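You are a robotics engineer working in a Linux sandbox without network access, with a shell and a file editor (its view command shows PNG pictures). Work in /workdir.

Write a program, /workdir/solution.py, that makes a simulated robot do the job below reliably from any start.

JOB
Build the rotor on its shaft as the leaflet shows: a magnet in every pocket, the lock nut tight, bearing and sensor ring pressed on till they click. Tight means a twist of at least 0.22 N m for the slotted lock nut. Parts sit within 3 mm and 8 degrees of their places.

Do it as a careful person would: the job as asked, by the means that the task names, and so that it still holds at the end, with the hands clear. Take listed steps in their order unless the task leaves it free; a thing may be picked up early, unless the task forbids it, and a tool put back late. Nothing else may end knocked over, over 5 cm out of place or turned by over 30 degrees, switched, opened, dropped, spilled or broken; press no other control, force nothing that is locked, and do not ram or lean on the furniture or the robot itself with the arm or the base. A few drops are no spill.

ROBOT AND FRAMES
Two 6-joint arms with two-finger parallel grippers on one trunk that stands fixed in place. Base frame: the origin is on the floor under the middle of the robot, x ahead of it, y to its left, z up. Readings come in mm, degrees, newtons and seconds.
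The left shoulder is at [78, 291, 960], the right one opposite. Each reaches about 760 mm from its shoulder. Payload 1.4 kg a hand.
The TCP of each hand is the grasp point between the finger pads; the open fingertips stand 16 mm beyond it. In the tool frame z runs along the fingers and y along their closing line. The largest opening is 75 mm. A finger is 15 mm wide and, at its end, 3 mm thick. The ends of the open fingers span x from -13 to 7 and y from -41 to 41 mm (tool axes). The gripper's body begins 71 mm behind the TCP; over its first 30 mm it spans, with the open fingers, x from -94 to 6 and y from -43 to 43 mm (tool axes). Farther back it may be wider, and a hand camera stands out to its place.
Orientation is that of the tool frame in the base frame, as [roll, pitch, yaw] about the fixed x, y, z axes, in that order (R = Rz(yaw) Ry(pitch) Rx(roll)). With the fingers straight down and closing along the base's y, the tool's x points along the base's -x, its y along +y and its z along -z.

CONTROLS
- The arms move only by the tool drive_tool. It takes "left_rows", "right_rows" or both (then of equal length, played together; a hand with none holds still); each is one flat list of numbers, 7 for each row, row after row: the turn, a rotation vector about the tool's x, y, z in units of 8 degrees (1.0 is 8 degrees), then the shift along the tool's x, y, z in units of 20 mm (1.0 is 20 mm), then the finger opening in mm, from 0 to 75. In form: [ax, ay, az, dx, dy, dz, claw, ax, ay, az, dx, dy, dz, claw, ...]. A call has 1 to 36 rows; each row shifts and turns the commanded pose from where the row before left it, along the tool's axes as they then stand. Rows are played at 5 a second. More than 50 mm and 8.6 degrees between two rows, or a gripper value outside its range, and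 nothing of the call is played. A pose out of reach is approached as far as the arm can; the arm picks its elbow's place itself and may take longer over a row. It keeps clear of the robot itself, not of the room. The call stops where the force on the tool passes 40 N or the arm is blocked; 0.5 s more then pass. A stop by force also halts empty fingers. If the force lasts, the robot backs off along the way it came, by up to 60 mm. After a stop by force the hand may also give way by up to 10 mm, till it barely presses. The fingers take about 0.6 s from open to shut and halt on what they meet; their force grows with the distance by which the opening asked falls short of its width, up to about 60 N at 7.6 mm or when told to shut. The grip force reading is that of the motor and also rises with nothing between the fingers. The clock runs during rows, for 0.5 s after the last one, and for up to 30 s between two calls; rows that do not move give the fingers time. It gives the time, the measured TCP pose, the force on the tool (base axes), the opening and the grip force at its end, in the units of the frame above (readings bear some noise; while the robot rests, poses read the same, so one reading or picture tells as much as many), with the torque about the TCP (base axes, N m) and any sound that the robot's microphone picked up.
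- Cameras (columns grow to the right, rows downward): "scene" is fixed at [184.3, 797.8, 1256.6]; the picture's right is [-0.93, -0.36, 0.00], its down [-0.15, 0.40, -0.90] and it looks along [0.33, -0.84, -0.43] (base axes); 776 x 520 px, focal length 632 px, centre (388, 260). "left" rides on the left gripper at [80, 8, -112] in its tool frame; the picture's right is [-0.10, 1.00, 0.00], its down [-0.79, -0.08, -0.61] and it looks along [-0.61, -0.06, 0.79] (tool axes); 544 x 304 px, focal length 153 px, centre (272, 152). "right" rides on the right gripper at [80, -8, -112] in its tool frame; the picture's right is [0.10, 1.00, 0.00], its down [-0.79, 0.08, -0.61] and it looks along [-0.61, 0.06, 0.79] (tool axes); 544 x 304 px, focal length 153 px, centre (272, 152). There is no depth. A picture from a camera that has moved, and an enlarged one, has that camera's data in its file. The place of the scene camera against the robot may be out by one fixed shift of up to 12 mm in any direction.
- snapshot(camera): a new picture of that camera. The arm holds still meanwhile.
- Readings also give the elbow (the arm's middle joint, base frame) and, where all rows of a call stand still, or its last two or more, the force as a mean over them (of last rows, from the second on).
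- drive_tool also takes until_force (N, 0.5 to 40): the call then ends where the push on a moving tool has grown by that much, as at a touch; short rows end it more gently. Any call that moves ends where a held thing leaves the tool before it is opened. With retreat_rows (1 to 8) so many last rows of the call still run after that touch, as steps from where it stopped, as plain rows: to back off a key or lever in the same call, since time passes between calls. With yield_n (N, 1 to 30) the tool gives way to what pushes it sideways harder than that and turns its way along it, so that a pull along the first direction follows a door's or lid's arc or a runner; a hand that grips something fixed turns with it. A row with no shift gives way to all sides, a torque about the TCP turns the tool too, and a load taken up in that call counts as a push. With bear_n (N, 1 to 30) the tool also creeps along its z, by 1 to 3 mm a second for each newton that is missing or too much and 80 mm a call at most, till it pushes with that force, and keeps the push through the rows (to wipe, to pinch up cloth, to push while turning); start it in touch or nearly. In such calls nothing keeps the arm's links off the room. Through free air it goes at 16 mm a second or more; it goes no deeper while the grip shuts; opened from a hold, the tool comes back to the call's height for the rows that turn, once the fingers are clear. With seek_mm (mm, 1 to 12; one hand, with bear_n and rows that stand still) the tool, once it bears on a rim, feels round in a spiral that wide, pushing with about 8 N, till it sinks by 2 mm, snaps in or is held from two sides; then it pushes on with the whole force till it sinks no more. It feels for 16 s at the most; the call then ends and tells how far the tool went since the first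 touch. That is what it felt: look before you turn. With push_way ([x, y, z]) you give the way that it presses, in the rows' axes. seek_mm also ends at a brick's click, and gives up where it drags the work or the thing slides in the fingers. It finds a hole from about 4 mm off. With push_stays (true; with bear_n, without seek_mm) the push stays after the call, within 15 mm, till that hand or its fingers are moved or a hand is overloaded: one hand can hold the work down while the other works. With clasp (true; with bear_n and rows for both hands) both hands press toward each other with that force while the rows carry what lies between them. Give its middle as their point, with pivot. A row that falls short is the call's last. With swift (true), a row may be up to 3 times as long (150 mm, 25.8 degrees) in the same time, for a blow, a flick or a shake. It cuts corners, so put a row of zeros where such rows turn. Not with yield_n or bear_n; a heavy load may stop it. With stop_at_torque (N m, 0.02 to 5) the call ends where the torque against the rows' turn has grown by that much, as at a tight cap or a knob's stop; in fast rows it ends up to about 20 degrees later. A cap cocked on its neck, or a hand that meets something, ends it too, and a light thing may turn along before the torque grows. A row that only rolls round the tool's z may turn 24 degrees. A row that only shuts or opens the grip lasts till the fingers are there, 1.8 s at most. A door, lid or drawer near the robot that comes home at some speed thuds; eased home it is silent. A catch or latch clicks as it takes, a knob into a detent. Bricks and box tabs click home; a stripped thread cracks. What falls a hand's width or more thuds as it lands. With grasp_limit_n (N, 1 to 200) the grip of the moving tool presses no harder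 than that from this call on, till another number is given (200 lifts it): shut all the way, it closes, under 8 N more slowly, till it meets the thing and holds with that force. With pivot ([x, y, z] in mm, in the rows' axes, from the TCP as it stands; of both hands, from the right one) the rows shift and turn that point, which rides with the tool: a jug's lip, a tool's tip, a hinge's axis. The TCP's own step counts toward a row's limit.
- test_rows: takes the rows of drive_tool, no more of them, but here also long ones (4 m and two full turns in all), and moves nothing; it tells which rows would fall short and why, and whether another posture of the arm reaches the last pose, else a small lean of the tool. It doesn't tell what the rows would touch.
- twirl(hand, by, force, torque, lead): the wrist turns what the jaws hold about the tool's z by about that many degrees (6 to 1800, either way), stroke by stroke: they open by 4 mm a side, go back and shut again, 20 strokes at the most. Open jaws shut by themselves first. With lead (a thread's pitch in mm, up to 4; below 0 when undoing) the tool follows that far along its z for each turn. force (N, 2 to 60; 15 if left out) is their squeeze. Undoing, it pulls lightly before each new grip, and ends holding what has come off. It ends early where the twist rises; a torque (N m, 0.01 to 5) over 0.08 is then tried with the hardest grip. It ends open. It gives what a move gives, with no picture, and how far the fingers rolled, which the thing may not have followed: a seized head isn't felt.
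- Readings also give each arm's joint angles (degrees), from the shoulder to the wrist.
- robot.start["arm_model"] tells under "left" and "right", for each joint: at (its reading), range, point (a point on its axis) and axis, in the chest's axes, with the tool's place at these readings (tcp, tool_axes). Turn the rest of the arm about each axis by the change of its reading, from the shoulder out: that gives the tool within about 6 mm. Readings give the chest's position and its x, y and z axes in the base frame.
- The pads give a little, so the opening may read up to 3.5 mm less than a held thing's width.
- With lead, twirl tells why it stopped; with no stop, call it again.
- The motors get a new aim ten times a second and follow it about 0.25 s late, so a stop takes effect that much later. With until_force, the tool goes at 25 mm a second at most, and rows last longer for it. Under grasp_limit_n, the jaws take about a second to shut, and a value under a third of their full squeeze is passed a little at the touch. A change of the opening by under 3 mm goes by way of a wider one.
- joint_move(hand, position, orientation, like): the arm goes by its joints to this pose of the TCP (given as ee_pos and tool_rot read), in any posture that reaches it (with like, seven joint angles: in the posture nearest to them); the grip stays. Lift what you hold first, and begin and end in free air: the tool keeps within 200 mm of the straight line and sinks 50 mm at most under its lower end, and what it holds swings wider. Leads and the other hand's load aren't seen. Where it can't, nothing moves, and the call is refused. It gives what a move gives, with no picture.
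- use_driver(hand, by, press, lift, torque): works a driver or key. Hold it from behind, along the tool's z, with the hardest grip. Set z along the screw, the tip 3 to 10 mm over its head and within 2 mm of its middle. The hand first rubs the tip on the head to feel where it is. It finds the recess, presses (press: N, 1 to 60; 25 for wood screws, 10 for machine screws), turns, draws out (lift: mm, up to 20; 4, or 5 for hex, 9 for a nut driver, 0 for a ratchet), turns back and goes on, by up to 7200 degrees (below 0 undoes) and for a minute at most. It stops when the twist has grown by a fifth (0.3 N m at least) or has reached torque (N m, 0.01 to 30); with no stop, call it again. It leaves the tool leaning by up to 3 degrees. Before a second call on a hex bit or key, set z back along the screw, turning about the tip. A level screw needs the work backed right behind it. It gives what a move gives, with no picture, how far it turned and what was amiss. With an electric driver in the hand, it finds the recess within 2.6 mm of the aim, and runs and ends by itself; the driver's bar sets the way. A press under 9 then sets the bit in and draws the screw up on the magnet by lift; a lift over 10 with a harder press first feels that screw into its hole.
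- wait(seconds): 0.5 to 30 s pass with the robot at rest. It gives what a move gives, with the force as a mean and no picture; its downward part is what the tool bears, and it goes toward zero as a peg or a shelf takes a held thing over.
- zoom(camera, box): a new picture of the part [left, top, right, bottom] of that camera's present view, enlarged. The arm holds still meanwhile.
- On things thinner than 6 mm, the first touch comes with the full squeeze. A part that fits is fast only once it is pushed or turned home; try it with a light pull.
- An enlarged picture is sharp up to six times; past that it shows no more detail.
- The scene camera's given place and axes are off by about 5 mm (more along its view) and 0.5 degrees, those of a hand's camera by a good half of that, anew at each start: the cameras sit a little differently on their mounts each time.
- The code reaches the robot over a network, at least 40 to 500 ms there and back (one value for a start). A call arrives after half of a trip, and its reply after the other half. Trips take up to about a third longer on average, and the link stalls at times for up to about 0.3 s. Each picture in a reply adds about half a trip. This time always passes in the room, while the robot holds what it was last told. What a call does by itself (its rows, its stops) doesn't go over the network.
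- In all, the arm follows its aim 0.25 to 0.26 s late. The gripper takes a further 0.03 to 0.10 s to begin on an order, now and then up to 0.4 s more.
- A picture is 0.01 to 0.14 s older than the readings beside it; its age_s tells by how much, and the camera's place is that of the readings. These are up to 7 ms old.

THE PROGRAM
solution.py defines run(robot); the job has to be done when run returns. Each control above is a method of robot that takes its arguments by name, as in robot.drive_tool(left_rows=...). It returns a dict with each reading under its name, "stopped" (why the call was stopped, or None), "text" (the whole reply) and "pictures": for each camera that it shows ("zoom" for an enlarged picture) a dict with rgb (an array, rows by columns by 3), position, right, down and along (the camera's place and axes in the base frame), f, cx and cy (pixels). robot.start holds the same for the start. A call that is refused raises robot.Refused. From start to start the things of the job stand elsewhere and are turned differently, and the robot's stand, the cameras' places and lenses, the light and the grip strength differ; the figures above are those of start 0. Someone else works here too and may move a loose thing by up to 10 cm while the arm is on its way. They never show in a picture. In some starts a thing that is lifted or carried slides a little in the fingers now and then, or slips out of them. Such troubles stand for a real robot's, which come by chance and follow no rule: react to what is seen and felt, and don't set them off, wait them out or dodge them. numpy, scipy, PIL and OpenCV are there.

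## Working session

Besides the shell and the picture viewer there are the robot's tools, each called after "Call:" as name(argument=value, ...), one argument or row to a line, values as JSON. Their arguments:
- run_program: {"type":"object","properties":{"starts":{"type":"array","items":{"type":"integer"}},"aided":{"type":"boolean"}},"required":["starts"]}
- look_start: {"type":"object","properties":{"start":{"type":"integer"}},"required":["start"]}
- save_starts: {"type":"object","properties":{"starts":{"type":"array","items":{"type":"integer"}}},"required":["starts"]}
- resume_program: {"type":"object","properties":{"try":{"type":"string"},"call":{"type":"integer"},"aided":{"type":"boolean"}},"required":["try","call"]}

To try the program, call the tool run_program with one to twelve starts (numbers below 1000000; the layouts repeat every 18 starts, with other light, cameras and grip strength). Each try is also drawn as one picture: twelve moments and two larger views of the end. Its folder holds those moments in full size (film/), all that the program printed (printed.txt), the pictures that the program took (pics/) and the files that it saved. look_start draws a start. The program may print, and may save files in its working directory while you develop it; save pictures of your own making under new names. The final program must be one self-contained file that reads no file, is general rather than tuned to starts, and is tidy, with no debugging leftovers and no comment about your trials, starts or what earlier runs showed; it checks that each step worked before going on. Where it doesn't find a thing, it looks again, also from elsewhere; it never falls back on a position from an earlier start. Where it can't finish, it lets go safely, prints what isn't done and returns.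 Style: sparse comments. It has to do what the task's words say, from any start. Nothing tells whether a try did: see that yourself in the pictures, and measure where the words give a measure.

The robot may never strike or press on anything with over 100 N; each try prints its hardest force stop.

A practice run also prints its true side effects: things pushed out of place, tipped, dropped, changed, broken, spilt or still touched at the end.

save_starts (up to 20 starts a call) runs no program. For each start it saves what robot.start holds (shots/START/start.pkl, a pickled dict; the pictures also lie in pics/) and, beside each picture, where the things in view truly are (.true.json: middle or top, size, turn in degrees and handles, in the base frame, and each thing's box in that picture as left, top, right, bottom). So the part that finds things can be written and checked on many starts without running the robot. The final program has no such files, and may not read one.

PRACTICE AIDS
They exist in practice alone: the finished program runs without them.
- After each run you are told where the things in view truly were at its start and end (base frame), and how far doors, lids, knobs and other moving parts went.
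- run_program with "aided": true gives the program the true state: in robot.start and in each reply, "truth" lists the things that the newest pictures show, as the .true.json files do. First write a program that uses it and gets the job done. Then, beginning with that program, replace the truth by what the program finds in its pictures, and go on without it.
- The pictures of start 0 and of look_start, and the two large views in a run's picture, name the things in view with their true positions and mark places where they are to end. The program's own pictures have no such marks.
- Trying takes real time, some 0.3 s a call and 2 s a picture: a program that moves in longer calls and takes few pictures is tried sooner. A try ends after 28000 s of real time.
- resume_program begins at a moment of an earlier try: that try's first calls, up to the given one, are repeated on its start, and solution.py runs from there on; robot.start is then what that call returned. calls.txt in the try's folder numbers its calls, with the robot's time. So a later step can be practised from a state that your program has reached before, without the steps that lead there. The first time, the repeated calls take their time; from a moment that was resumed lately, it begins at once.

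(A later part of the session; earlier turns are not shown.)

```bash
cd /workdir; cat src/f_job.py
```

```text
# ---------------------------------------------------------------- the bench

NEEDED = {"tray": 2, "stack": 2, "disc": 2, "bearing": 1, "ring": 1, "nut": 1}
LEAST_SCORE = {"ring": 0.5, "tray": 0.8, "magnet": 0.52}


class Part:
    def __init__(self, kind, pose):
        self.kind, self.pose = kind, pose
        self.shape = FIXTURE if kind == "fixture" else SHAPES[kind]
        self.built, self.lost = kind == "fixture", False
        self.tray, self.slot = None, None
        self.empty = list(range(6)) if kind == "stack" else []
        self.tried = []

    @property
    def middle(self):
        return apply(self.pose, UP * self.shape.height / 2)

    @property
    def spot(self):
        return self.middle[:2]

    @property
    def askew(self):
        return tilt_of(self.pose) > 5

    def lose(self):
        self.lost, self.tray = True, None

    def outer_points(self):
        return apply(self.pose, self.shape.cloud()[::7])


def levelled(M, z=TABLE):
    return upright(M[0, 3], M[1, 3], z, yaw_of(M))


def zoom_box(view, points, most=6.0):
    uv = view.project(points)
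    low, high = uv.min(0), uv.max(0)
    half = view.size / 2 * np.clip(((high - low) / view.size).max(), 1 / most, 1)
    middle = np.clip((low + high) / 2, half, view.size - half)
    return [float(x) for x in (*(middle - half), *(middle + half))]


def padded(points, pad):
    return np.vstack([points + pad * d for d in np.vstack([np.eye(3), -np.eye(3)])])


class Bench:
    """What stands where, and the two arms that work on it."""

    def __init__(self, robot):
        self.robot = robot
        self.arms = {side: Arm(robot, side) for side in SHOULDER}
        self.arms["left"].other, self.arms["right"].other = self.arms["right"], self.arms["left"]
        self.lens = {name: View(picture) for name, picture in robot.start["pictures"].items()}
        u, _, vt = np.linalg.svd(self.lens["scene"].camera[:3, :3])
        self.lens["scene"].camera[:3, :3] = u @ vt
        self.parts, self.fixture, self.leaflet = [], None, None

    def all(self, kind, built=False):
        return [p for p in self.parts if p.kind == kind and p.built == built]

    def standing(self):
        held = [arm.held for arm in self.arms.values()]
        return [p for p in self.parts if p not in held and not p.lost]

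    # ---- looking

    def look(self, camera, points=None, most=6.0):
        """A picture from this camera, enlarged on the given points."""
        lens, arm = self.lens[camera], self.arms.get(camera)
        if arm:
            lens.camera = arm.pose @ arm.mount
        if points is None:
            picture = self.robot.snapshot(camera=camera)["pictures"][camera]
        else:
            picture = self.robot.zoom(camera=camera, box=zoom_box(lens, points, most))["pictures"]["zoom"]
        view = View(picture, lens.camera.copy())
        if arm:
            view.blockers.append((HandShape(arm.width), arm.pose))
        for other in self.arms.values():
            if other is not arm:
                view.blockers += other.blockers()
        if self.leaflet is not None:
            view.blockers.append((Leaflet(), self.leaflet))
        return view

    def blockers(self, *but):
        return [(p.shape, p.pose) for p in self.parts if p not in but and not p.lost]

    def identify(self, camera, kind, spot):
        """Takes a close look at a place, and gives the pose if a thing of this kind lies there."""
        part = Part(kind, upright(*spot, TABLE))
        variants, symmetry = turns(part.shape.symmetry, 6), part.shape.symmetry
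        if kind == "magnet":
            variants = [V @ frame(UP * height / 2) @ base @ frame(-MAGNET_MIDDLE)
                        for V in turns(symmetry, 10) for base, height in zip(LYING, MAGNET_SIZE)]
        view = self.look(camera, padded(part.outer_points(), 25), 6 if kind == "magnet" else 4)
        sigma = [25, 25, 3 if self.leaflet is not None else 10, 1, 1, 10] if kind != "magnet" else [5] * 6
        fit = locate(view, part.shape, part.pose, sigma, 16, variants, self.blockers(), 6)
        whole = len(part.shape.edges(apply(inv(fit.pose), view.camera[:3, 3])))
        if fit.score < LEAST_SCORE.get(kind, 0.62) or fit.count < (0.85 if kind == "tray" else 0.6) * whole:
            return None
        if kind == "nut" and locate(view, SHAPES["bearing"], fit.pose, sigma, 4).score > fit.score:
            return None
        others = [p for p in self.standing() if p.kind != "magnet"]
        return None if any(norm(p.spot - fit.pose[:2, 3]) < p.shape.radius + 8 for p in others) else fit.pose

    def search(self, camera, kind, view):
        """The poses of things of this kind that the camera shows and that are not known yet."""
        for spot in candidates(view, tint_map(view), kind, 25 if kind == "magnet" else 5):
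            if view.blocked(np.array([[*spot, TABLE + LOOKS[kind][3]]]), view.blockers + self.blockers()).any():
                continue
            if any(norm(p.spot - spot) < (12 if p.kind == "magnet" else 25) for p in self.standing()):
                continue
            pose = self.identify(camera, kind, spot)
            if pose is not None:
                yield pose

    def missing(self):
        return [kind for kind, n in NEEDED.items() if sum(p.kind == kind for p in self.parts) < n]

    def viewpoints(self):
        """Moves the arms from one lookout to the next, giving the camera that has a new view."""
        yield "scene"
        for x, y, z, yaw in ((330, 200, 1010, -25), (330, 380, 1010, 20), (480, 200, 960, 0), (430, 60, 990, -10),
                             (470, 380, 940, -45)):
            for side, sign in (("left", 1), ("right", -1)):
                arm = self.arms[side]
                q = arm.solve(frame((x, y * sign, z), leaning(yaw * sign, 0 if x < 400 else 15)))
                if margin(q) > 2 and not arm.held:
                    self.travel(arm, q, 0)
                    yield side
            yield "scene"

    def survey(self):
        for arm in self.arms.values():
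            arm.jump(self.park_joints(arm))
        for camera in self.viewpoints():
            pose = next(self.search(camera, "fixture", self.look(camera)), None)
            if pose is not None:
                break
        else:
            raise Trouble("the fixture was not found")
        self.fixture = Part("fixture", pose)
        self.parts = [self.fixture]
        views = self.calibrate()
        views.append(self.look("scene"))
        self.leaflet, _ = find_leaflet([(view, tint_map(view)) for view in views])
        for camera in self.viewpoints():
            view = self.look(camera)
            for kind in self.missing():
                for pose in self.search(camera, kind, view):
                    self.parts.append(Part(kind, levelled(pose)))
                    if kind not in self.missing():
                        break
            if not self.missing():
                break
        else:
            raise Trouble("not found: " + ", ".join(self.missing()))
        for tray in self.all("tray"):
            for slot in TRAY_SLOTS:
                magnet = Part("magnet", tray.pose @ slot)
                magnet.tray, magnet.slot = tray, slot
                self.parts.append(magnet)

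    # ---- calibration

    def calibrate_mount(self, arm):
        """Finds the camera's place on the hand from the sight of the open fingers."""
        hand = HandShape(arm.width)
        view = self.look(arm.side, padded(apply(arm.pose, [(0, -50, 16), (0, 50, 16), (0, 0, -35)]), 8), 3)
        view.blockers = []
        fit = locate(view, hand, arm.pose, [5, 5, 5, 0.4, 0.4, 0.4], 12)
        if fit.score > 0.7:
            arm.mount = inv(fit.pose) @ view.camera
        return fit.score > 0.7

    def lookouts(self, arm):
        centre = self.fixture.pose[:3, 3]
        out = bearing_from(arm.side, centre)
        for turn, lean, z, near in ((0, 0, 990, 230), (50, 15, 950, 90), (75, 25, 960, 70), (0, 40, 935, 70),
                                    (-70, 25, 960, 70), (-35, 10, 945, 110), (15, 5, 900, 180)):
            for back in range(near, 300, 15):
                p = centre - rot_z(out + turn / 2)[:, 0] * back
                q = arm.solve(frame((p[0], p[1], z), leaning(out + turn, lean)))
                if margin(q) > 3:
                    yield q
                    break

    def calibrate(self):
        """Fits each arm's joint errors, and the fixture's pose, to views of the fixture."""
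        sightings, close_views, wide_views = [], [], []
        first = self.fixture.pose[:3, 3].copy()
        self.fixture.pose = levelled(self.fixture.pose)
        tilts = [twist([0, 0, 0, a, b, 0]) for a in (-4, -2, 0, 2, 4) for b in (-4, -2, 0, 2, 4)]
        for arm in self.arms.values():
            arm.fingers(75)
            calibrated = False
            for k, q in enumerate(list(self.lookouts(arm))):
                self.travel(arm, q)
                calibrated = calibrated or self.calibrate_mount(arm)
                if k == 0:
                    wide_views.append((arm, arm.joints, self.look(arm.side)))
                pad = 50 if k < 2 else 20
                view = self.look(arm.side, padded(self.fixture.outer_points(), pad), 3)
                fit = locate(view, FIXTURE, self.fixture.pose, [20, 20, 20, 4, 4, 10], pad + 10, turns(90, 6))
                fit = locate(view, FIXTURE, fit.pose, [20, 20, 20, 4, 4, 10], 8, tilts, keep=4)
                if fit.score > 0.65 and calibrated:
                    sightings.append((arm, arm.joints, inv(arm.pose) @ fit.pose))
                    close_views.append((view, fit.pose))
                    self.adjust(sightings, first[:2])
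            if sum(s[0] is arm for s in sightings) < 3:
                raise Trouble(f"the {arm.side} camera gets no clear view of the fixture")
        self.fixture.pose = self.fixture.pose @ upright(0, 0, 0, self.key_turn(close_views))
        self.park(arm)
        view = self.look("scene", padded(self.fixture.outer_points(), 30), 4)
        fit = locate(view, FIXTURE, self.fixture.pose, [12, 12, 12, 0.5, 0.5, 0.5], 25)
        if fit.score > 0.65 and fit.count > 150:
            self.lens["scene"].camera[:3, 3] += (self.fixture.pose - fit.pose)[:3, 3]
        for arm, q, view in wide_views:
            view.camera = arm.pose_at(q) @ arm.mount
        return [view for _, _, view in wide_views]

    def adjust(self, sightings, rough_spot):
        spread = np.repeat([2.5, 0.15, 0.7, 0.25], [6, 6, 3, 3])
        arms = list(self.arms.values())

        def misfit(x):
            errors = dict(zip(arms, x[3:].reshape(2, 18)))
            rows = [(x[:2] - rough_spot) / 15] + [e / spread for e in errors.values()]
            for arm, q, seen in sightings:
                d = untwist(inv(upright(x[0], x[1], TABLE, x[2])) @ arm.pose_at(q, errors[arm]) @ seen)
                d[5] = wrap(d[5], 90)
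                rows.append(d / [0.6, 0.6, 0.5, 0.15, 0.15, 0.2])
            return np.concatenate(rows)

        start = np.r_[self.fixture.spot, yaw_of(self.fixture.pose), arms[0].errors, arms[1].errors]
        x = least_squares(misfit, start, loss="soft_l1", max_nfev=15).x
        self.fixture.pose = upright(x[0], x[1], TABLE, x[2])
        arms[0].errors, arms[1].errors = x[3:].reshape(2, 18)

    def key_turn(self, close_views):
        """Which of the four gaps between the bolts the shaft's black key faces."""
        darkness = {turn: [0.4] for turn in (0, 90, 180, 270)}
        key = np.array([(10.2, 0, z) for z in range(60, 106, 5)])
        for view, seen in close_views:
            base = apply(seen, circle(33, 14)[:, :3])
            light = np.median(view.sample(view.rgb, view.project(base)))
            for turn, marks in darkness.items():
                M = seen @ upright(0, 0, 0, turn - 90 * round(wrap(yaw_of(seen) - yaw_of(self.fixture.pose)) / 90))
                P = apply(M, key)
                P = P[~view.blocked(P, view.blockers + [(Cylinder(8.7, 38, 116), M)], 0.6)]
                if len(P) > 3:
                    marks.append(np.mean(view.sample(view.rgb, view.project(P)).mean(1) < 0.4 * light))
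        return max(darkness, key=lambda turn: np.mean(darkness[turn]))

    # ---- getting about

    def obstacles(self, *but):
        clouds = [apply(p.pose, p.shape.cloud()) for p in self.standing() if p not in but]
        if self.leaflet is not None:
            rim = [LEAFLET_SLOPE * t + [0, s * LEAFLET_HALF, 0] for s in (-1, 1) for t in range(0, 306, 8)]
            clouds.append(apply(self.leaflet, rim))
        return np.vstack(clouds) if clouds else np.zeros((0, 3))

    def floor(self, spot):
        """The height of whatever is uppermost at this spot."""
        cloud = self.obstacles()
        return cloud[norm(cloud[:, :2] - spot, axis=1) < 4.5, 2].max(initial=TABLE)

    def clearance(self, M, width, cloud, load=None):
        """Room between the hand at this pose and the things; the hand's body counts as 5 mm larger."""
        hand = HandShape(width)
        P = apply(inv(M), cloud)
        P = P[(abs(P - [0, 0, -85]) < [130, 90, 145]).all(1)]
        room = [25.0, room_to_stand(M)]
        if len(P):
            room += [hull.distance(P - shift).min() for hull, shift in hand.pieces]
            room += [hull.distance(P).min() - 5 for hull, _ in hand.body]
        corners = apply(M, hand.corners())
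        room.append(corners[-32:, 2].min() - TABLE - 2)
        if load is not None:
            carried = apply(M, load)
            corners = np.vstack([corners, carried])
            if len(P):
                room.append(norm(P[:, None] - load[None], axis=2).min() - 5)
        if self.leaflet is not None:
            room.append(Leaflet.face.distance(apply(inv(self.leaflet), corners)).min() - 3)
        return min(room)

    def park_joints(self, arm):
        return PARK + [35 if arm.side == "left" else -35, 0, 0, 0, 0, 0]

    def parked(self, arm):
        return abs(arm.joints - self.park_joints(arm)).max() < 6

    def park(self, arm):
        if not self.parked(arm):
            self.follow_route(arm, self.park_joints(arm))

    def travel(self, arm, goal, opening=None):
        """Takes the arm through free air to these joint angles, with the other one out of the way."""
        if margin(goal) < -2:
            raise Trouble("a pose is out of reach")
        for other in self.arms.values():
            if other is not arm:
                self.park(other)
        if opening is not None:
            arm.opening = float(opening)
        self.follow_route(arm, goal)

    def follow_route(self, arm, goal):
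        def lifted(q, z):
            p = arm.pose_at(q)[:3, 3] - SHOULDER[arm.side]
            return q - [0, max(0.0, math.degrees((z - SHOULDER[arm.side][2] - p[2]) / norm(p))), 0, 0, 0, 0]

        def drawn_in(q):
            return np.r_[q[0], PARK[1:4], q[4:]]

        start, cloud = arm.joints, self.obstacles()
        load = apply(arm.grip, arm.held.shape.cloud()[::23]) if arm.held else None
        width = max(arm.width, arm.opening)

        def room(q):
            M = arm.pose_at(q)
            return min(self.clearance(M, width, cloud, load), M[2, 3] - TABLE - 35)

        routes = [[goal]] + [[lifted(start, z), lifted(goal, z), goal] for z in (860, 950, 1010)]
        routes += [[lifted(start, z), drawn_in(start), drawn_in(goal), lifted(goal, z), goal] for z in (950, 0)]
        ends, best = (room(start), room(goal)), None
        for route in routes:
            path = [q for a, b in itertools.pairwise([start] + route)
                    for q in np.linspace(a, b, int(abs((b - a) * [1, 1, 0.7, 0.5, 0.4, 0.3]).max() / 1.5) + 2)[1:]]
            places = np.array([forward(arm.side, q)[:3, 3] for q in [start] + path])
            gone = np.cumsum(norm(np.diff(places, axis=0), axis=1))
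            wanted = np.minimum(20, np.minimum(ends[0] + 0.15 * gone, ends[1] + 0.15 * (gone[-1] - gone))) - 2
            spare = min(room(q) - w for q, w in zip(path, wanted))
            if best is None or spare > best[0]:
                best = spare, path
            if spare >= 0:
                break
        if not arm.follow(best[1]):
            arm.jump(lifted(arm.q, 960))
            raise Trouble(f"the {arm.side} arm was stopped on its way")
```

```bash
cd /workdir; cat src/g_pick.py src/h_build.py
```

```text
# ---------------------------------------------------------------- picking up and setting down

# height, setback and aside place the fingertips' corner, from the middle of the part's foot
Grip = collections.namedtuple("Grip", "width opening height setback squeeze weight aside", defaults=[0.0])
Way = collections.namedtuple("Way", "cost arm lean grip heading")
Plan = collections.namedtuple("Plan", "cost pick put stage")

GRIPS = {"disc": Grip(58.0, 75, 1.8, 2.0, 40, 1.5), "stack": Grip(58.0, 75, 14.0, 2.0, 60, 3.6),
         "nut": Grip(30.0, 44, 3.2, 3.0, 60, 0.4), "bearing": Grip(32.0, 46, 2.5, 3.0, 60, 0.4),
         "ring": Grip(34.0, 48, 2.5, 3.0, 60, 0.1), "magnet": Grip(16.6, 27, 14.5, 1.2, 60, 0.1)}
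FACE_GRIP = Grip(4.6, 16, 14.5, 4.0, 60, 0.1)
GRIP_ANGLES = {"disc": (10, 360), "stack": (10, 360), "magnet": (90, 180)}  # step and period
LEANS = range(5, 56, 5)
HOVER = 50.0
RELAY_COST = 14.0
FINGER_CORNER = np.array([FINGER_EDGE, 0, FINGER_TIP])


def hand_on(grip, lean):
    """The tool's pose on an upright part whose x is along the hand's heading."""
    R = leaning(0, lean)
    return frame([-grip.setback, grip.aside, grip.height] - R @ FINGER_CORNER, R)


def facing(pose, way):
    return upright(*pose[:3, 3], way.heading)


def hand_at(pose, way):
    return facing(pose, way) @ hand_on(way.grip, way.lean)


def squared(grip):
    """A magnet's pose in the hand once the pads have pressed its sides square to them."""
    k = np.argmax(abs(grip[1, :3]))
    R = rot(np.degrees(np.cross(grip[:3, k], [0, np.sign(grip[1, k]), 0]))) @ grip[:3, :3]
    return frame(apply(grip, MAGNET_MIDDLE) * [1, 0, 1], R) @ frame(-MAGNET_MIDDLE)


def charged(ways, extra):
    return {key: way._replace(cost=way.cost + extra(way)) for key, way in ways.items()}


def repeats(way, tried):
    """A charge for ways that resemble those that came to nothing."""
    return sum(4.0 for t in tried if t.arm is way.arm and abs(t.lean - way.lean) < 8 and abs(wrap(t.heading - way.heading)) < 20)


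def paired(ways_out, ways_in, weight=2.0):
    """The cheapest pair of ways that hold the part alike, or None."""
    plans = [Plan(ways_out[k].cost + weight * ways_in[k].cost, ways_out[k], ways_in[k], None)
             for k in ways_out if k in ways_in]
    return min(plans, key=lambda p: p.cost, default=None)


class Picker(Bench):

    def strain(self, arm, M, heading, rise):
        """How awkward this tool pose is, up to rise mm above it; infinite if out of reach."""
        aside = wrap(heading - bearing_from(arm.side, M[:3, 3]))
        spare = -1 if abs(aside) > 115 else min(margin(arm.solve(raised(M, dz))) for dz in (0, rise))
        if spare < 3 or room_to_stand(M) < 3:
            return math.inf
        return (aside / 55) ** 2 + max(0.0, 10 - spare) ** 2 / 15

    def crowding(self, M, width, cloud, least):
        room = min(self.clearance(raised(M, dz), width, cloud) for dz in (0, 12, 30))
        return math.inf if room < least else max(0.0, least + 7 - room) ** 2 / 12

    def ways(self, kind, pose, cloud, rise=HOVER, stance=None, known=None):
        """The best way to hold a part at this pose, for each arm, lean and angle between hand and part.

        stance(facing, grip) gives the part's pose, the fingers' opening and the least room, if not the usual ones.
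        """
        step, period = GRIP_ANGLES.get(kind, (10, 10))
        best, known = {}, {} if known is None else known
        for angle, lean in itertools.product(range(0, 360, step), LEANS):
            grip = FACE_GRIP if kind == "magnet" and angle % 180 else GRIPS[kind]
            heading = yaw_of(pose) + angle
            name = grip, round(heading) % 360, lean
            if name not in known:
                at = upright(*pose[:3, 3], heading)
                at, width, least = stance(at, grip) if stance else (at, grip.opening, 1.0)
                M = at @ hand_on(grip, lean)
                costs = np.array([self.strain(arm, M, heading, rise) for arm in self.arms.values()])
                if costs.min() < math.inf:
                    crowding = self.crowding(M, width, cloud, least)
                    if crowding == math.inf and not stance:
                        grip = grip._replace(opening=grip.width + 6)
                        crowding = 6 + 3 * self.crowding(M, grip.opening, cloud, -2.5)
                    costs += crowding + (max(0, lean - 30) / 14) ** 2
                known[name] = grip, costs
            grip, costs = known[name]
            for arm, cost in zip(self.arms.values(), costs):
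                key = arm, lean, angle % period
                if cost < (best[key].cost if key in best else math.inf):
                    best[key] = Way(cost, arm, lean, grip, heading)
        return best

    def ways_out(self, part):
        return charged(self.ways(part.kind, part.pose, self.obstacles(part)), lambda way: repeats(way, part.tried))

    def free_spots(self, part):
        """Clear places on the table, some within reach of both arms."""
        spots = lattice(range(330, 560, 15), range(-450, 451, 15))
        room = cKDTree(self.obstacles(part)[:, :2]).query(spots)[0]
        wanted = 35 + GRIPS[part.kind].opening / 2
        anchors = [(400, y) for y in (0, 110, -110, 280, -280)]
        return [spots[np.argmin(norm(spots - a, axis=1) + 20 * (wanted - room).clip(0))] for a in anchors]

    def plan(self, part, ways_in):
        """How to hold the part for its goal: at once, or after setting it down elsewhere."""
        ways_out = self.ways_out(part)
        best = paired(ways_out, ways_in)
        if best and best.cost < RELAY_COST + 2 * min(way.cost for way in ways_in.values()):
            return best
        cloud = self.obstacles(part)
        for spot in self.free_spots(part):
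            known = {}
            for yaw in range(0, GRIP_ANGLES.get(part.kind, (10, 10))[1], 10):
                stage = upright(*spot, TABLE, yaw)
                ways = self.ways(part.kind, stage, cloud, known=known)
                first, second = paired(ways_out, ways, 1), paired(ways, ways_in)
                cost = first.cost + second.cost + RELAY_COST if first and second else math.inf
                if cost < (best.cost if best else math.inf):
                    best = Plan(cost, first.pick, first.put, stage)
        if best is None:
            raise Trouble(f"a {part.kind} lies where no hand can take it")
        return best

    def sight_tray(self, view, tray, span):
        sigma = [span, span, 3, 0.7, 0.7, span / 2]
        fit = locate(view, SLOTTED_TRAY, tray.pose, sigma, span, turns(12, 4) if span > 8 else None, self.blockers(tray))
        return fit.pose if fit.score > 0.6 and fit.count > 50 else None

    def move_tray(self, tray, pose):
        tray.pose = pose
        for magnet in self.parts:
            if magnet.tray is tray:
                magnet.pose = pose @ magnet.slot

    def sight(self, arm, part, span=14.0):
        """Measures a resting part from this hand; a magnet on a tray is measured by its tray."""
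        if part.tray:
            pose = self.sight_tray(self.look(arm.side, padded(part.tray.outer_points(), span)), part.tray, span)
            if pose is not None:
                self.move_tray(part.tray, pose)
            return pose is not None
        view = self.look(arm.side, padded(part.outer_points(), span + 4), 5)
        variants = turns(part.shape.symmetry, 6) if span > 8 and part.kind != "magnet" else None
        sigma = spread(part.pose, span, 0.7 if part.kind == "magnet" else 1.5, 0.5, 4)
        fit = locate(view, part.shape, part.pose, sigma, span, variants, self.blockers(part), 6)
        if fit.score < LEAST_SCORE.get(part.kind, 0.62) - 0.07 or fit.count < 40:
            return False
        part.pose = fit.pose if part.askew else levelled(fit.pose, fit.pose[2, 3])
        return True

    def approach(self, part, way):
        """Brings the open hand over the part and measures it; gives the way as it now lies, or None if it has moved."""
        arm, planned = way.arm, part.pose
        self.travel(arm, arm.solve(raised(hand_at(planned, way), HOVER)), way.grip.opening)
        if not self.sight(arm, part):
            part.tried.append(way)
            (part.tray or part).lose()
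            raise Trouble(f"a {part.kind} is not where it was")
        turn = yaw_of(part.pose @ inv(planned)) if part.kind in GRIP_ANGLES and not part.askew else 0
        if abs(turn) < 6 and norm((part.pose - planned)[:2, 3]) < 10:
            return way._replace(heading=way.heading + turn)

    def fetch(self, part, ways_in):
        """Gets a part into a hand so that it suits one of the ways to put it in; gives that way."""
        for _ in range(6):
            plan = self.plan(part, ways_in)
            note("PLAN", part.kind, plan.cost, plan.pick.arm.side, plan.pick[2], plan.pick.grip.width, plan.pick.heading,
                 plan.put.heading, plan.stage is not None and plan.stage[:2, 3])
            way = self.approach(part, plan.pick)
            if way:
                self.grab(part, way)
                if plan.stage is None:
                    return plan.put
                self.set_down(way.arm, facing(plan.stage, plan.put))
        raise Trouble(f"a {part.kind} could not be picked up")

    def steer(self, arm, goal, point, within):
        """Brings the tool to the goal, judged at a point in the tool's axes, mostly with the wrist alone."""
        for _ in range(4):
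            miss = apply(goal, point) - apply(arm.pose, point)
            turn = rotvec(goal[:3, :3] @ arm.pose[:3, :3].T)
            if norm(miss[:2]) < within and abs(miss[2]) < max(within, 0.8) and norm(turn) < 2:
                return
            if norm(miss[:2]) > 4 or abs(miss[2]) > 4 or norm(turn) > 2:
                arm.move(goal, 8)
            else:
                arm.trim(point, miss, turn[2])

    def headroom(self, p):
        """How far a thing at this place has to rise to be clear of its support and of the shaft."""
        near = self.fixture and norm(p[:2] - self.fixture.spot) < 45
        return max(35.0, TABLE + SHAFT_TOP + 14 - p[2] if near else 0.0)

    def grab(self, part, way):
        """From above the part, closes the fingers on it and lifts it."""
        arm, grip = way.arm, way.grip
        above = part.outer_points()[:, 2].max() - part.pose[2, 3] - grip.height + 5
        arm.move(raised(hand_at(part.pose, way), above))
        if not part.tray:
            self.sight(arm, part, 6)
        goal = hand_at(part.pose, way)
        if grip.opening < grip.width + 10:
            self.steer(arm, raised(goal, above), FINGER_CORNER, 0.8)
        arm.move(raised(goal, 1.5), 8)
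        self.steer(arm, goal, FINGER_CORNER, 1.2)
        arm.fingers(0, grip.squeeze)
        note("width", arm.width)
        if not max(0.8, grip.width - (3 if part.kind == "magnet" else 5)) < arm.width < grip.width + 1.5:
            part.tried.append(way)
            part.lose()
            raise Trouble(f"the fingers missed a {part.kind}")
        if part.tray and way.lean <= 35:
            self.sight(arm, part, 5)
        arm.held, arm.grip, arm.weight = part, inv(arm.pose) @ part.pose, grip.weight
        part.tray, part.tried = None, []
        if part.kind == "magnet":
            arm.grip = squared(arm.grip)
        else:
            arm.grip[1, 3] = 0
        arm.rise(self.headroom(part.pose[:3, 3]))
        self.check_hold(arm, span=6)

    def check_hold(self, arm, view=None, span=2.5):
        """Measures how the held part sits in the fingers."""
        part = arm.held
        part.pose = arm.pose @ arm.grip
        view = view or self.look(arm.side, padded(part.outer_points(), 10), 5)
        if part.kind == "magnet":
            return part.askew or self.check_slide(arm, view)
        sigma = [1, 1, span, 1.5, 1.5, 0.1 if part.kind == "disc" else 1.5] if not part.askew else [2, 2, span, 6, 6, 2]
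        fit = locate(view, part.shape, part.pose, sigma, span, None, self.blockers(part))
        if fit.score < 0.5:
            return False
        part.pose, arm.grip = fit.pose, inv(arm.pose) @ fit.pose
        return True

    def check_slide(self, arm, view):
        """A magnet's mirror faces tell little more than how far it has slid along its length."""
        magnet = arm.held
        slides = [frame((0, 0, dz)) for dz in (0, -2, -4, -6, -8, 2)]
        fit = locate(view, magnet.shape, magnet.pose, [0.3, 0.3, 1.5, 0.3, 0.3, 0.3], 1, slides, self.blockers(magnet), 6)
        slide = (inv(magnet.pose) @ fit.pose)[2, 3]
        if fit.score > 0.5 and abs(slide) > 1.5:
            arm.grip = arm.grip @ frame((0, 0, slide))
        return fit.score > 0.5

    def set_down(self, arm, place, base=None):
        """Rests the held part at this place, whose x is the hand's heading: on its foot, or on another base."""
        def foot():
            return headed(arm.grip if base is None else arm.grip @ base)

        self.travel(arm, arm.solve(raised(place, 30) @ inv(foot())))
        self.check_hold(arm, span=6)
        arm.move(raised(place, 3) @ inv(foot()), 8)
        for _ in range(3):
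            height = (arm.pose @ foot())[2, 3] - TABLE
            if height > -0.3:
                arm.lower(foot()[:3, 3], height + 1.5)
        rest = levelled(arm.pose @ foot()) @ inv(foot()) @ arm.grip
        self.let_go(arm, arm.width + 14).pose = rest
        arm.rise(35)

    def let_go(self, arm, opening):
        part = arm.unload()
        arm.send([arm.rest()] * 5, [0.0] * 2 + [min(float(opening), 75.0)] * 3)
        return part


# ---------------------------------------------------------------- discs and stacks

COLLAR = 51.0
KEY_TOP = 113.0
LEDGES = [SHAFT_TOP, 142.0, 131.0, 116.0, KEY_TOP]
SLACK = {"disc": 3.0, "stack": 3.0, "nut": 2.5, "bearing": 1.3, "ring": 0.7}


class Builder(Picker):

    def built(self):
        return [p for p in self.parts if p.built]

    def top_stack(self):
        return max(self.all("stack", True), key=lambda p: p.pose[2, 3])

    def top(self):
        """Height above the table at which the next part will sit."""
        return COLLAR + sum(p.shape.height for p in self.built() if p.kind in ("disc", "stack"))

    def drop(self, way):
        """How far above its seat a part must be let go for the hand to clear the shaft's end."""
        room = 72 / math.cos(math.radians(way.lean)) + way.grip.height - 3
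        return max(0.0, SHAFT_TOP - self.top() - room)

    def ways_onto_shaft(self, kind):
        seat = self.fixture.pose @ frame((0, 0, self.top()))
        ways = self.ways(kind, seat, self.obstacles(*self.built()), SHAFT_TOP + 16 - self.top())
        return charged(ways, lambda way: (min(0, way.lean - 25) / 20) ** 2 + (self.drop(way) / 17) ** 2)

    def see_shaft(self, arm, part=None):
        """The fixture's pose as this hand sees it now; a held part is measured in the same picture."""
        shape, top = FIXTURE, self.top()
        points = circle(48, 14, step=20)[:, :3]
        capped = top > KEY_TOP and not (part and part.kind == "disc")
        if capped:
            body = Cylinder(29, COLLAR, top)
            shape = Shape([FIXTURE.fixed, circle(29, top, step=2), circle(29, top - 8, step=2)],
                          FIXTURE.solids + [body], FIXTURE.round_solids + [body])
            points = np.vstack([circle(29, top - 14, step=15)[:, :3], [0, 0, SHAFT_TOP]])
        points = apply(self.fixture.pose, points)
        if arm.held:
            arm.held.pose = arm.pose @ arm.grip
        if arm.held or part:
            points = np.vstack([points, (arm.held or part).outer_points()])
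        view = self.look(arm.side, padded(points, 5))
        if arm.held:
            self.check_hold(arm, view, 6)
        covered = [p for p in self.built() if capped and p.kind in ("disc", "stack", "magnet")]
        fit = locate(view, shape, self.fixture.pose, [3, 3, 2, 0.3, 0.3, 0.5], 6, None, self.blockers(self.fixture, *covered))
        return (fit.pose if fit.score > 0.5 else self.fixture.pose), view

    def measure(self, arm, part):
        """How high a part that was let go sits on the shaft, and the fixture's pose as seen with it."""
        F, view = self.see_shaft(arm, part)
        prior, sigma = F @ inv(self.fixture.pose) @ part.pose, [0.5, 0.5, 4, 0.4, 0.4, 5]
        fit = locate(view, part.shape, prior, sigma, 4, turns(90, 6) if part.kind == "nut" else None, self.blockers(part), 6)
        if fit.score < 0.45:
            return None, F
        part.pose = self.fixture.pose @ inv(F) @ fit.pose
        return (inv(F) @ fit.pose)[2, 3], F

    def thread_on(self, arm, until):
        """Works the held part down over the shaft's steps, to below this height; gives the fixture's pose for it."""
        kind, foot = arm.held.kind, arm.grip[:3, 3]
        turn = upright(0, 0, 0, 0 if kind in GRIP_ANGLES else yaw_of(inv(self.fixture.pose) @ arm.pose @ arm.grip))
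        twists, pushes = itertools.cycle([-5, 5, -10, 10]), itertools.cycle([2.5, 4.5, 7.0])
        for k in range(24):
            F = self.see_shaft(arm)[0] @ turn
            at = inv(F) @ arm.held.pose
            height, off = at[2, 3], at[:3, 3] * [1, 1, 0]
            note("at", untwist(at))
            if height < until:
                return F @ upright(0, 0, 0, yaw_of(at))
            resting = min(abs(height - z) for z in LEDGES) < 1.0
            if height > SHAFT_TOP + 1 and k < 4 and (norm(off) > SLACK[kind] or tilt_of(at) > 2):
                self.steer(arm, F @ frame((0, 0, SHAFT_TOP + 4)) @ inv(arm.grip), foot, SLACK[kind] / 2)
            elif resting and height < KEY_TOP + 1:
                arm.move(F @ upright(0, 0, KEY_TOP - 7, next(twists)) @ inv(arm.grip), 2)
            elif resting:
                push = F[:3, :3] @ (-off * (1 + next(pushes) / max(norm(off), 0.3)) - 6 * UP)
                arm.follow([arm.joints + arm.step_for(foot, push)], 1.5, learn=False)
            elif kind == "ring":
                arm.lower(foot, height - until + 3)
            else:
                below = max(until - 4, next(z for z in (137, 123, 106) if z < height - 3))
                arm.move(F @ frame((0, 0, below)) @ inv(arm.grip), 5, learn=False)
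        raise Trouble(f"a {kind} does not go down the shaft")

    def add_keyed(self, kind):
        ways_in = self.ways_onto_shaft(kind)
        plans = {p: paired(self.ways_out(p), ways_in) for p in self.all(kind)}
        part = min(plans, key=lambda p: plans[p].cost if plans[p] else math.inf)
        way = self.fetch(part, ways_in)
        arm, seat = way.arm, self.top()
        self.travel(arm, arm.solve(self.fixture.pose @ frame((0, 0, SHAFT_TOP + 16)) @ inv(arm.grip)))
        F = self.thread_on(arm, max(KEY_TOP - 4, seat + 1))
        arm.move(F @ frame((0, 0, seat + self.drop(way))) @ inv(arm.grip), 8, learn=False)
        self.let_go(arm, 75)
        part.pose, part.built = self.fixture.pose @ frame((0, 0, seat)), True
        arm.rise(25)
        height, _ = self.measure(arm, part)
        note("SEAT", seat, height)
        if height is None or height > seat + 1.8:
            part.built = False
            part.lose()
            raise Trouble(f"a {kind} is not seen on its seat")
        part.pose = self.fixture.pose @ frame((0, 0, seat))
```

```bash
cd /workdir; cat src/i_magnets.py src/j_nut.py src/l_run.py
```

```text
# ---------------------------------------------------------------- magnets

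TIPPED = rot_y(8)  # a magnet enters with its leading edge lowest
ENTRY_AIMS = [(-3.4, 0), (-3.4, 0), (-3.8, 0.5), (-3.8, -0.5), (-2.2, 0), (-4.8, 0), (-3.4, 1.0), (-3.4, -1.0)]
POCKET_TOP = Shape([outline(rectangle(-2.5, 2.5, -8.5, 8.5), 0, 0, 0.9, 1.0)], [])


def leading_edge(grip):
    return np.array([(MAGNET_SIZE[:2].sum() - grip.width) / 2, 0.0, 0.0])


def tipped_at(mouth, grip, x, y=0.0):
    return mouth @ frame(leading_edge(grip) + [x, y, 0], TIPPED) @ frame(-leading_edge(grip))


def mouth_of(stack_pose, k):
    return stack_pose @ upright(0, 0, SHAPES["stack"].height, POCKET_ANGLES[k]) @ frame((POCKET_RADIUS, 0, 0))


class MagnetFitter(Builder):

    def ways_into_pocket(self, mouth):
        def stance(at, grip):
            return tipped_at(raised(at, -6), grip, -0.5), grip.width + (4 if grip is FACE_GRIP else 0), -0.6

        ways = self.ways("magnet", mouth, self.obstacles(), 30, stance)
        return charged(ways, lambda way: (min(0, way.lean - 25) / 20) ** 2 + repeats(way, self.top_stack().tried))

    def next_magnet(self, stack, pockets):
        """The magnet and pocket to do next, such that the later ones are left with suitable magnets too."""
        mouths = [mouth_of(stack.pose, k) for k in pockets]
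        if self.all("stack"):
            mouths += [raised(mouth_of(stack.pose, k), stack.shape.height) for k in range(6)]
        magnets = self.all("magnet")
        ways_out, ways_in = [self.ways_out(m) for m in magnets], [self.ways_into_pocket(m) for m in mouths]
        plans = [[paired(out, into) for out in ways_out] for into in ways_in]
        costs = np.array([[plan.cost if plan else 60 for plan in row] for row in plans])
        pairs = [(i, j) for i, j in zip(*linear_sum_assignment(costs)) if i < len(pockets)]
        i, j = min(pairs, key=lambda p: costs[p] + (20 if plans[p[0]][p[1]] and self.parked(plans[p[0]][p[1]].pick.arm) else 0))
        return magnets[j], pockets[i], ways_in[i]

    def add_magnet(self):
        stack = self.top_stack()
        magnet, k, ways_in = self.next_magnet(stack, stack.empty)
        way = self.fetch(magnet, ways_in)
        self.insert(way, facing(mouth_of(stack.pose, k), way))
        magnet.pose = raised(mouth_of(stack.pose, k), -MAGNET_SIZE[2])
        if not self.filled(way.arm, stack, k):
            magnet.lose()
            raise Trouble("a magnet missed its pocket")
        self.note_filled(magnet, stack, k)

    def note_filled(self, magnet, stack, k):
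        magnet.pose, magnet.built = raised(mouth_of(stack.pose, k), -MAGNET_SIZE[2]), True
        stack.empty.remove(k)

    def filled(self, arm, stack, k):
        """Whether a magnet's light top lies flush in this pocket."""
        inside = np.array([(x, y, 0) for x in (-1, 0, 1) for y in range(-6, 7, 2)])
        for q in [None] + list(self.lookouts(arm))[::-1]:
            if q is not None:
                self.travel(arm, q)
            eye = self.lens[arm.side]
            eye.camera, blockers = arm.pose @ arm.mount, [(FIXTURE, self.fixture.pose), (HandShape(arm.width), arm.pose)]
            if eye.blocked(apply(mouth_of(stack.pose, k), inside), blockers, 1.5).mean() > 0.3:
                continue
            view = self.look(arm.side, padded(stack.outer_points(), 8))
            fit = locate(view, stack.shape, stack.pose, [5, 5, 5, 0.5, 0.5, 2], 6, None, blockers)
            if fit.score < 0.5:
                continue
            mouth = mouth_of(fit.pose, k)
            light, face = (np.median(view.sample(view.rgb, view.project(P[~view.blocked(P, blockers)])))
                           for P in (apply(mouth, inside), apply(fit.pose, circle(26.8, 26)[:, :3])))
            top = refine([view], POCKET_TOP, mouth, mouth, [0.4, 0.4, 0.4, 0.3, 0.3, 1.5], blockers, (3, 2, 2))
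            note("filled", light / face, top.score)
            return light > 0.6 * face and top.score > 0.5
        raise Trouble("a pocket cannot be seen")

    def see_pocket(self, arm, mouth):
        """The pocket's mouth as this hand sees it now."""
        stack, magnet = self.top_stack(), arm.held
        magnet.pose = arm.pose @ arm.grip
        view = self.look(arm.side, padded(np.vstack([magnet.outer_points(), stack.outer_points()]), 3))
        fit = locate(view, stack.shape, stack.pose, [5, 5, 5, 0.5, 0.5, 2], 6, None, self.blockers(stack))
        return fit.pose @ inv(stack.pose) @ mouth

    def insert(self, way, mouth):
        arm = way.arm
        self.travel(arm, arm.solve(raised(tipped_at(mouth, way.grip, -3), 22) @ inv(arm.facing)))
        self.check_hold(arm)
        seen = self.see_pocket(arm, mouth)
        for aim in ENTRY_AIMS:
            seen = self.enter(way, mouth, seen, aim)
            depth = -apply(inv(seen) @ arm.pose @ arm.facing, leading_edge(way.grip))[2]
            note(" seen", untwist(inv(seen) @ arm.pose @ arm.facing))
            if depth > 3:
                break
            arm.follow([arm.joints + arm.step_for(arm.grip[:3, 3], UP * (4 + depth))], 4)
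        else:
            self.top_stack().tried.append(way)
            raise Trouble("a magnet does not go into its pocket")
        self.let_go(arm, way.grip.width + 6)
        arm.rise(28)

    def enter(self, way, mouth, seen, aim):
        """Lands the held magnet's leading edge in the pocket and drags it in; gives the mouth as last seen."""
        arm = way.arm
        edge = apply(arm.facing, leading_edge(way.grip))

        def at():
            return apply(inv(seen) @ arm.pose, edge) - leading_edge(way.grip)

        def above(height):
            return frame(-arm.drift(edge)[0] * height) @ tipped_at(seen, way.grip, *aim) @ inv(arm.facing)

        arm.move(above(7), 8)
        seen = self.see_pocket(arm, mouth)
        note(" hover", at())
        for _ in range(5):
            height = at()[2]
            miss = apply(above(np.clip(height, 2.5, 8)), edge) - apply(arm.pose, edge)
            turn = -yaw_of(inv(seen) @ arm.pose @ arm.facing)
            if (abs(miss @ seen[:3, :2]) < [1.5, 0.5]).all() and abs(turn) < 1.5 and height > 0.7:
                break
            arm.trim(edge, miss, turn)
            note(" trim", at())
        for _ in range(3):
            if at()[2] > 0.3:
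                arm.lower(edge, at()[2] + 2.5)
        note(" touch", at())
        for reach in (0.5, 3.5, 7.0):
            x, y, z = at()
            steps = [arm.step_for(edge, seen[:3, :3] @ [reach - x, -y, depth - z]) for depth in (min(z, 0) - 3, -11)]
            arm.follow(arm.joints + steps, 2, abs(steps[-1]) > 0.01, learn=False)
            note(" drag", at())
            if at()[2] < -4.5 or at()[0] > -1:
                break
        return self.see_pocket(arm, mouth)


# ---------------------------------------------------------------- lock nut, bearing and sensor ring

THREAD_START = 124.5
TURNING_GRIP = GRIPS["nut"]._replace(height=4.5)
TIGHT = 0.55  # N m as read from the motors, well clear of their friction
SEATS = {"bearing": 131.7, "ring": 143.3}


class Finisher(MagnetFitter):
    tight = False

    def sweep(self, arm, lean):
        """The widest range of headings through which this hand can turn the nut clockwise."""
        cloud, runs = self.obstacles(*self.built()), [[]]
        out = bearing_from(arm.side, self.fixture.spot)
        for heading in out + np.arange(90, -91, -5):
            M = upright(*self.fixture.spot, TABLE + self.top(), heading) @ hand_on(TURNING_GRIP, lean)
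            if self.strain(arm, M, heading, 12) < math.inf and self.clearance(M, 44, cloud) > 3:
                runs[-1].append(heading)
            else:
                runs.append([])
        run = max(runs, key=len)
        return (run[0], run[-1]) if run else (out, out)

    def ways_onto_end(self, kind, height):
        seat = self.fixture.pose @ frame((0, 0, height))
        ways = self.ways(kind, seat, self.obstacles(*self.built()), SHAFT_TOP + 16 - height)
        return {key: way for key, way in ways.items() if way.lean <= 40}

    def bring_over_shaft(self, way):
        arm = way.arm
        self.travel(arm, arm.solve(raised(facing(self.fixture.pose, way), SHAFT_TOP + 12) @ inv(arm.facing)))

    def swing(self, way, F, height, first, last):
        """Takes the fingers round the shaft's axis from one heading to another."""
        arm = way.arm
        path = [arm.solve(upright(*F[:2, 3], F[2, 3] + height, heading) @ hand_on(TURNING_GRIP, way.lean))
                for heading in np.linspace(first, last, int(abs(first - last) / 5) + 2)]
        arm.follow([q for q in path if q is not None], learn=False, ease=0.2)

    def turning_way(self):
        ways = [Way(0, arm, lean, TURNING_GRIP, 0) for arm in self.arms.values() for lean in range(15, 41, 5)]
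        return max(ways, key=lambda way: -np.diff(self.sweep(way.arm, way.lean))[0] - 1.5 * abs(way.lean - 25))

    def start_nut(self):
        """Sets the nut on its thread and gives it a first turn."""
        nut = self.all("nut")[0]
        ways = self.ways_onto_end("nut", THREAD_START)
        sweeps = {key: self.sweep(way.arm, way.lean) for key, way in ways.items()}
        ways = {key: way._replace(cost=way.cost + ((way.lean - 25) / 15) ** 2) for key, way in ways.items()
                if sweeps[key][0] - sweeps[key][1] >= 40}
        way = self.fetch(nut, ways)
        first, last = self.sweep(way.arm, way.lean)
        first = min(first, (first + last) / 2 + 30)
        self.bring_over_shaft(way._replace(heading=first))
        F = self.thread_on(way.arm, THREAD_START + 1.5)
        self.swing(way, F, THREAD_START - 4.5, first, last)
        self.let_go(way.arm, TURNING_GRIP.opening)
        nut.pose, nut.built = self.fixture.pose @ frame((0, 0, THREAD_START)), True
        way.arm.rise(40)

    def stroke(self, way, F, height, steps):
        """Turns the gripped nut from heading to heading; tells where it ended and whether the nut is tight."""
        arm, twists = way.arm, []
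        for a, b in itertools.pairwise(steps):
            self.swing(way, F, height - 0.5, a, b)
            twists.append(arm.torque)
            note("torque", arm.torque, arm.width)
            if arm.width < 24:
                break
            if twists[-1] > TIGHT or (len(twists) > 2 and min(twists[-3:]) > 0.7 * TIGHT):
                arm.ease()
                return b, True
        return b, False

    def tighten_nut(self):
        """Runs the nut down with a light grip, and then turns it in short steps till the twist is high."""
        nut, way = self.all("nut", True)[0], self.turning_way()
        arm, (first, last) = way.arm, self.sweep(way.arm, way.lean)
        note("TURN", arm.side, way.lean, first, last)
        end = (first + last) / 2
        start = upright(*nut.pose[:3, 3], end) @ hand_on(TURNING_GRIP, way.lean)
        self.travel(arm, arm.solve(raised(start, 40)), TURNING_GRIP.opening)
        height, F = self.measure(arm, nut)
        arm.move(F @ inv(self.fixture.pose) @ start)
        for _ in range(int(3000 / (first - last)) + 3):
            self.swing(way, F, height or THREAD_START, end, first)
            height, F = self.measure(arm, nut)
            note("NUT", height)
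            if height is None:
                raise Trouble("the nut is not seen on its thread")
            near = height - self.top() < (first - last) / 360 + 0.5
            arm.fingers(0, 60 if near else 14)
            steps = np.linspace(first, last, math.ceil((first - last) / 20) + 1 if near else 2)
            end, tight = self.stroke(way, F, height, steps)
            arm.fingers(TURNING_GRIP.opening)
            if tight:
                height, _ = self.measure(arm, nut)
                note("NUT", height)
                arm.rise(45)
                self.tight = height is not None and height < self.top() + 1.2
                if self.tight:
                    return
                break
        raise Trouble("the nut does not come tight")

    def press_on(self, kind):
        part, seat = self.all(kind)[0], SEATS[kind]
        ways = charged(self.ways_onto_end(kind, seat), lambda way: ((way.lean - 15) / 12) ** 2)
        way = self.fetch(part, ways)
        arm = way.arm
        self.bring_over_shaft(way)
        arm.clicked = False
        self.thread_on(arm, seat + 6)
        for force in (13, 18, 25, 32):
            arm.press(arm.grip[:3, 3], force)
            note("PRESSED", force, arm.clicked)
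            if arm.clicked:
                break
        self.let_go(arm, way.grip.opening)
        height, _ = self.measure(arm, part)
        note("SEAT", height)
        arm.rise(35)
        if not arm.clicked and (height is None or height > seat + 0.8):
            part.lose()
            raise Trouble(f"the {kind} does not click home")
        part.pose, part.built = self.fixture.pose @ frame((0, 0, seat)), True


# ---------------------------------------------------------------- the job

class Job(Tidier):

    def steps_left(self):
        """What remains to be done, in the leaflet's order, as name and action."""
        discs, stacks = len(self.all("disc", True)), self.all("stack", True)
        empty = [len(stack.empty) for stack in sorted(stacks, key=lambda p: p.pose[2, 3])] + [6, 6]
        steps = [("lower disc", discs < 1, lambda: self.add_keyed("disc")),
                 ("lower stack", len(stacks) < 1, lambda: self.add_keyed("stack")),
                 (f"{empty[0]} lower magnets", empty[0], self.add_magnet),
                 ("upper stack", len(stacks) < 2, lambda: self.add_keyed("stack")),
                 (f"{empty[1]} upper magnets", empty[1], self.add_magnet),
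                 ("upper disc", discs < 2, lambda: self.add_keyed("disc")),
                 ("lock nut", not self.all("nut", True), self.start_nut),
                 ("tightening the nut", not self.tight, self.tighten_nut),
                 ("bearing", not self.all("bearing", True), lambda: self.press_on("bearing")),
                 ("sensor ring", not self.all("ring", True), lambda: self.press_on("ring"))]
        return [(name, action) for name, left, action in steps if left]

    def build(self):
        troubles = 0
        while self.steps_left():
            try:
                if troubles:
                    self.tidy()
                if len(self.built()) == 1:
                    self.clear_early()
                for name, action in self.steps_left()[:1]:
                    note("STEP", name)
                    action()
                troubles = 0
            except (Trouble, self.robot.Refused) as trouble:
                note("TROUBLE", trouble)
                troubles += 1
                if troubles > 9:
                    raise

    def withdraw(self):
        try:
            self.free_hands()
            if self.fixture:
                arm = min(self.arms.values(), key=self.parked)
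                self.travel(arm, next(self.lookouts(arm), self.park_joints(arm)))
        except (Trouble, self.robot.Refused) as trouble:
            print("While withdrawing:", trouble)


def run(robot):
    job = Job(robot)
    try:
        job.survey()
        job.build()
    except (Trouble, robot.Refused) as trouble:
        print("Stopped:", trouble)
    job.withdraw()
    left = [name for name, _ in job.steps_left()]
    print("Not done: " + ", ".join(left) if left else "The rotor is built.")
```

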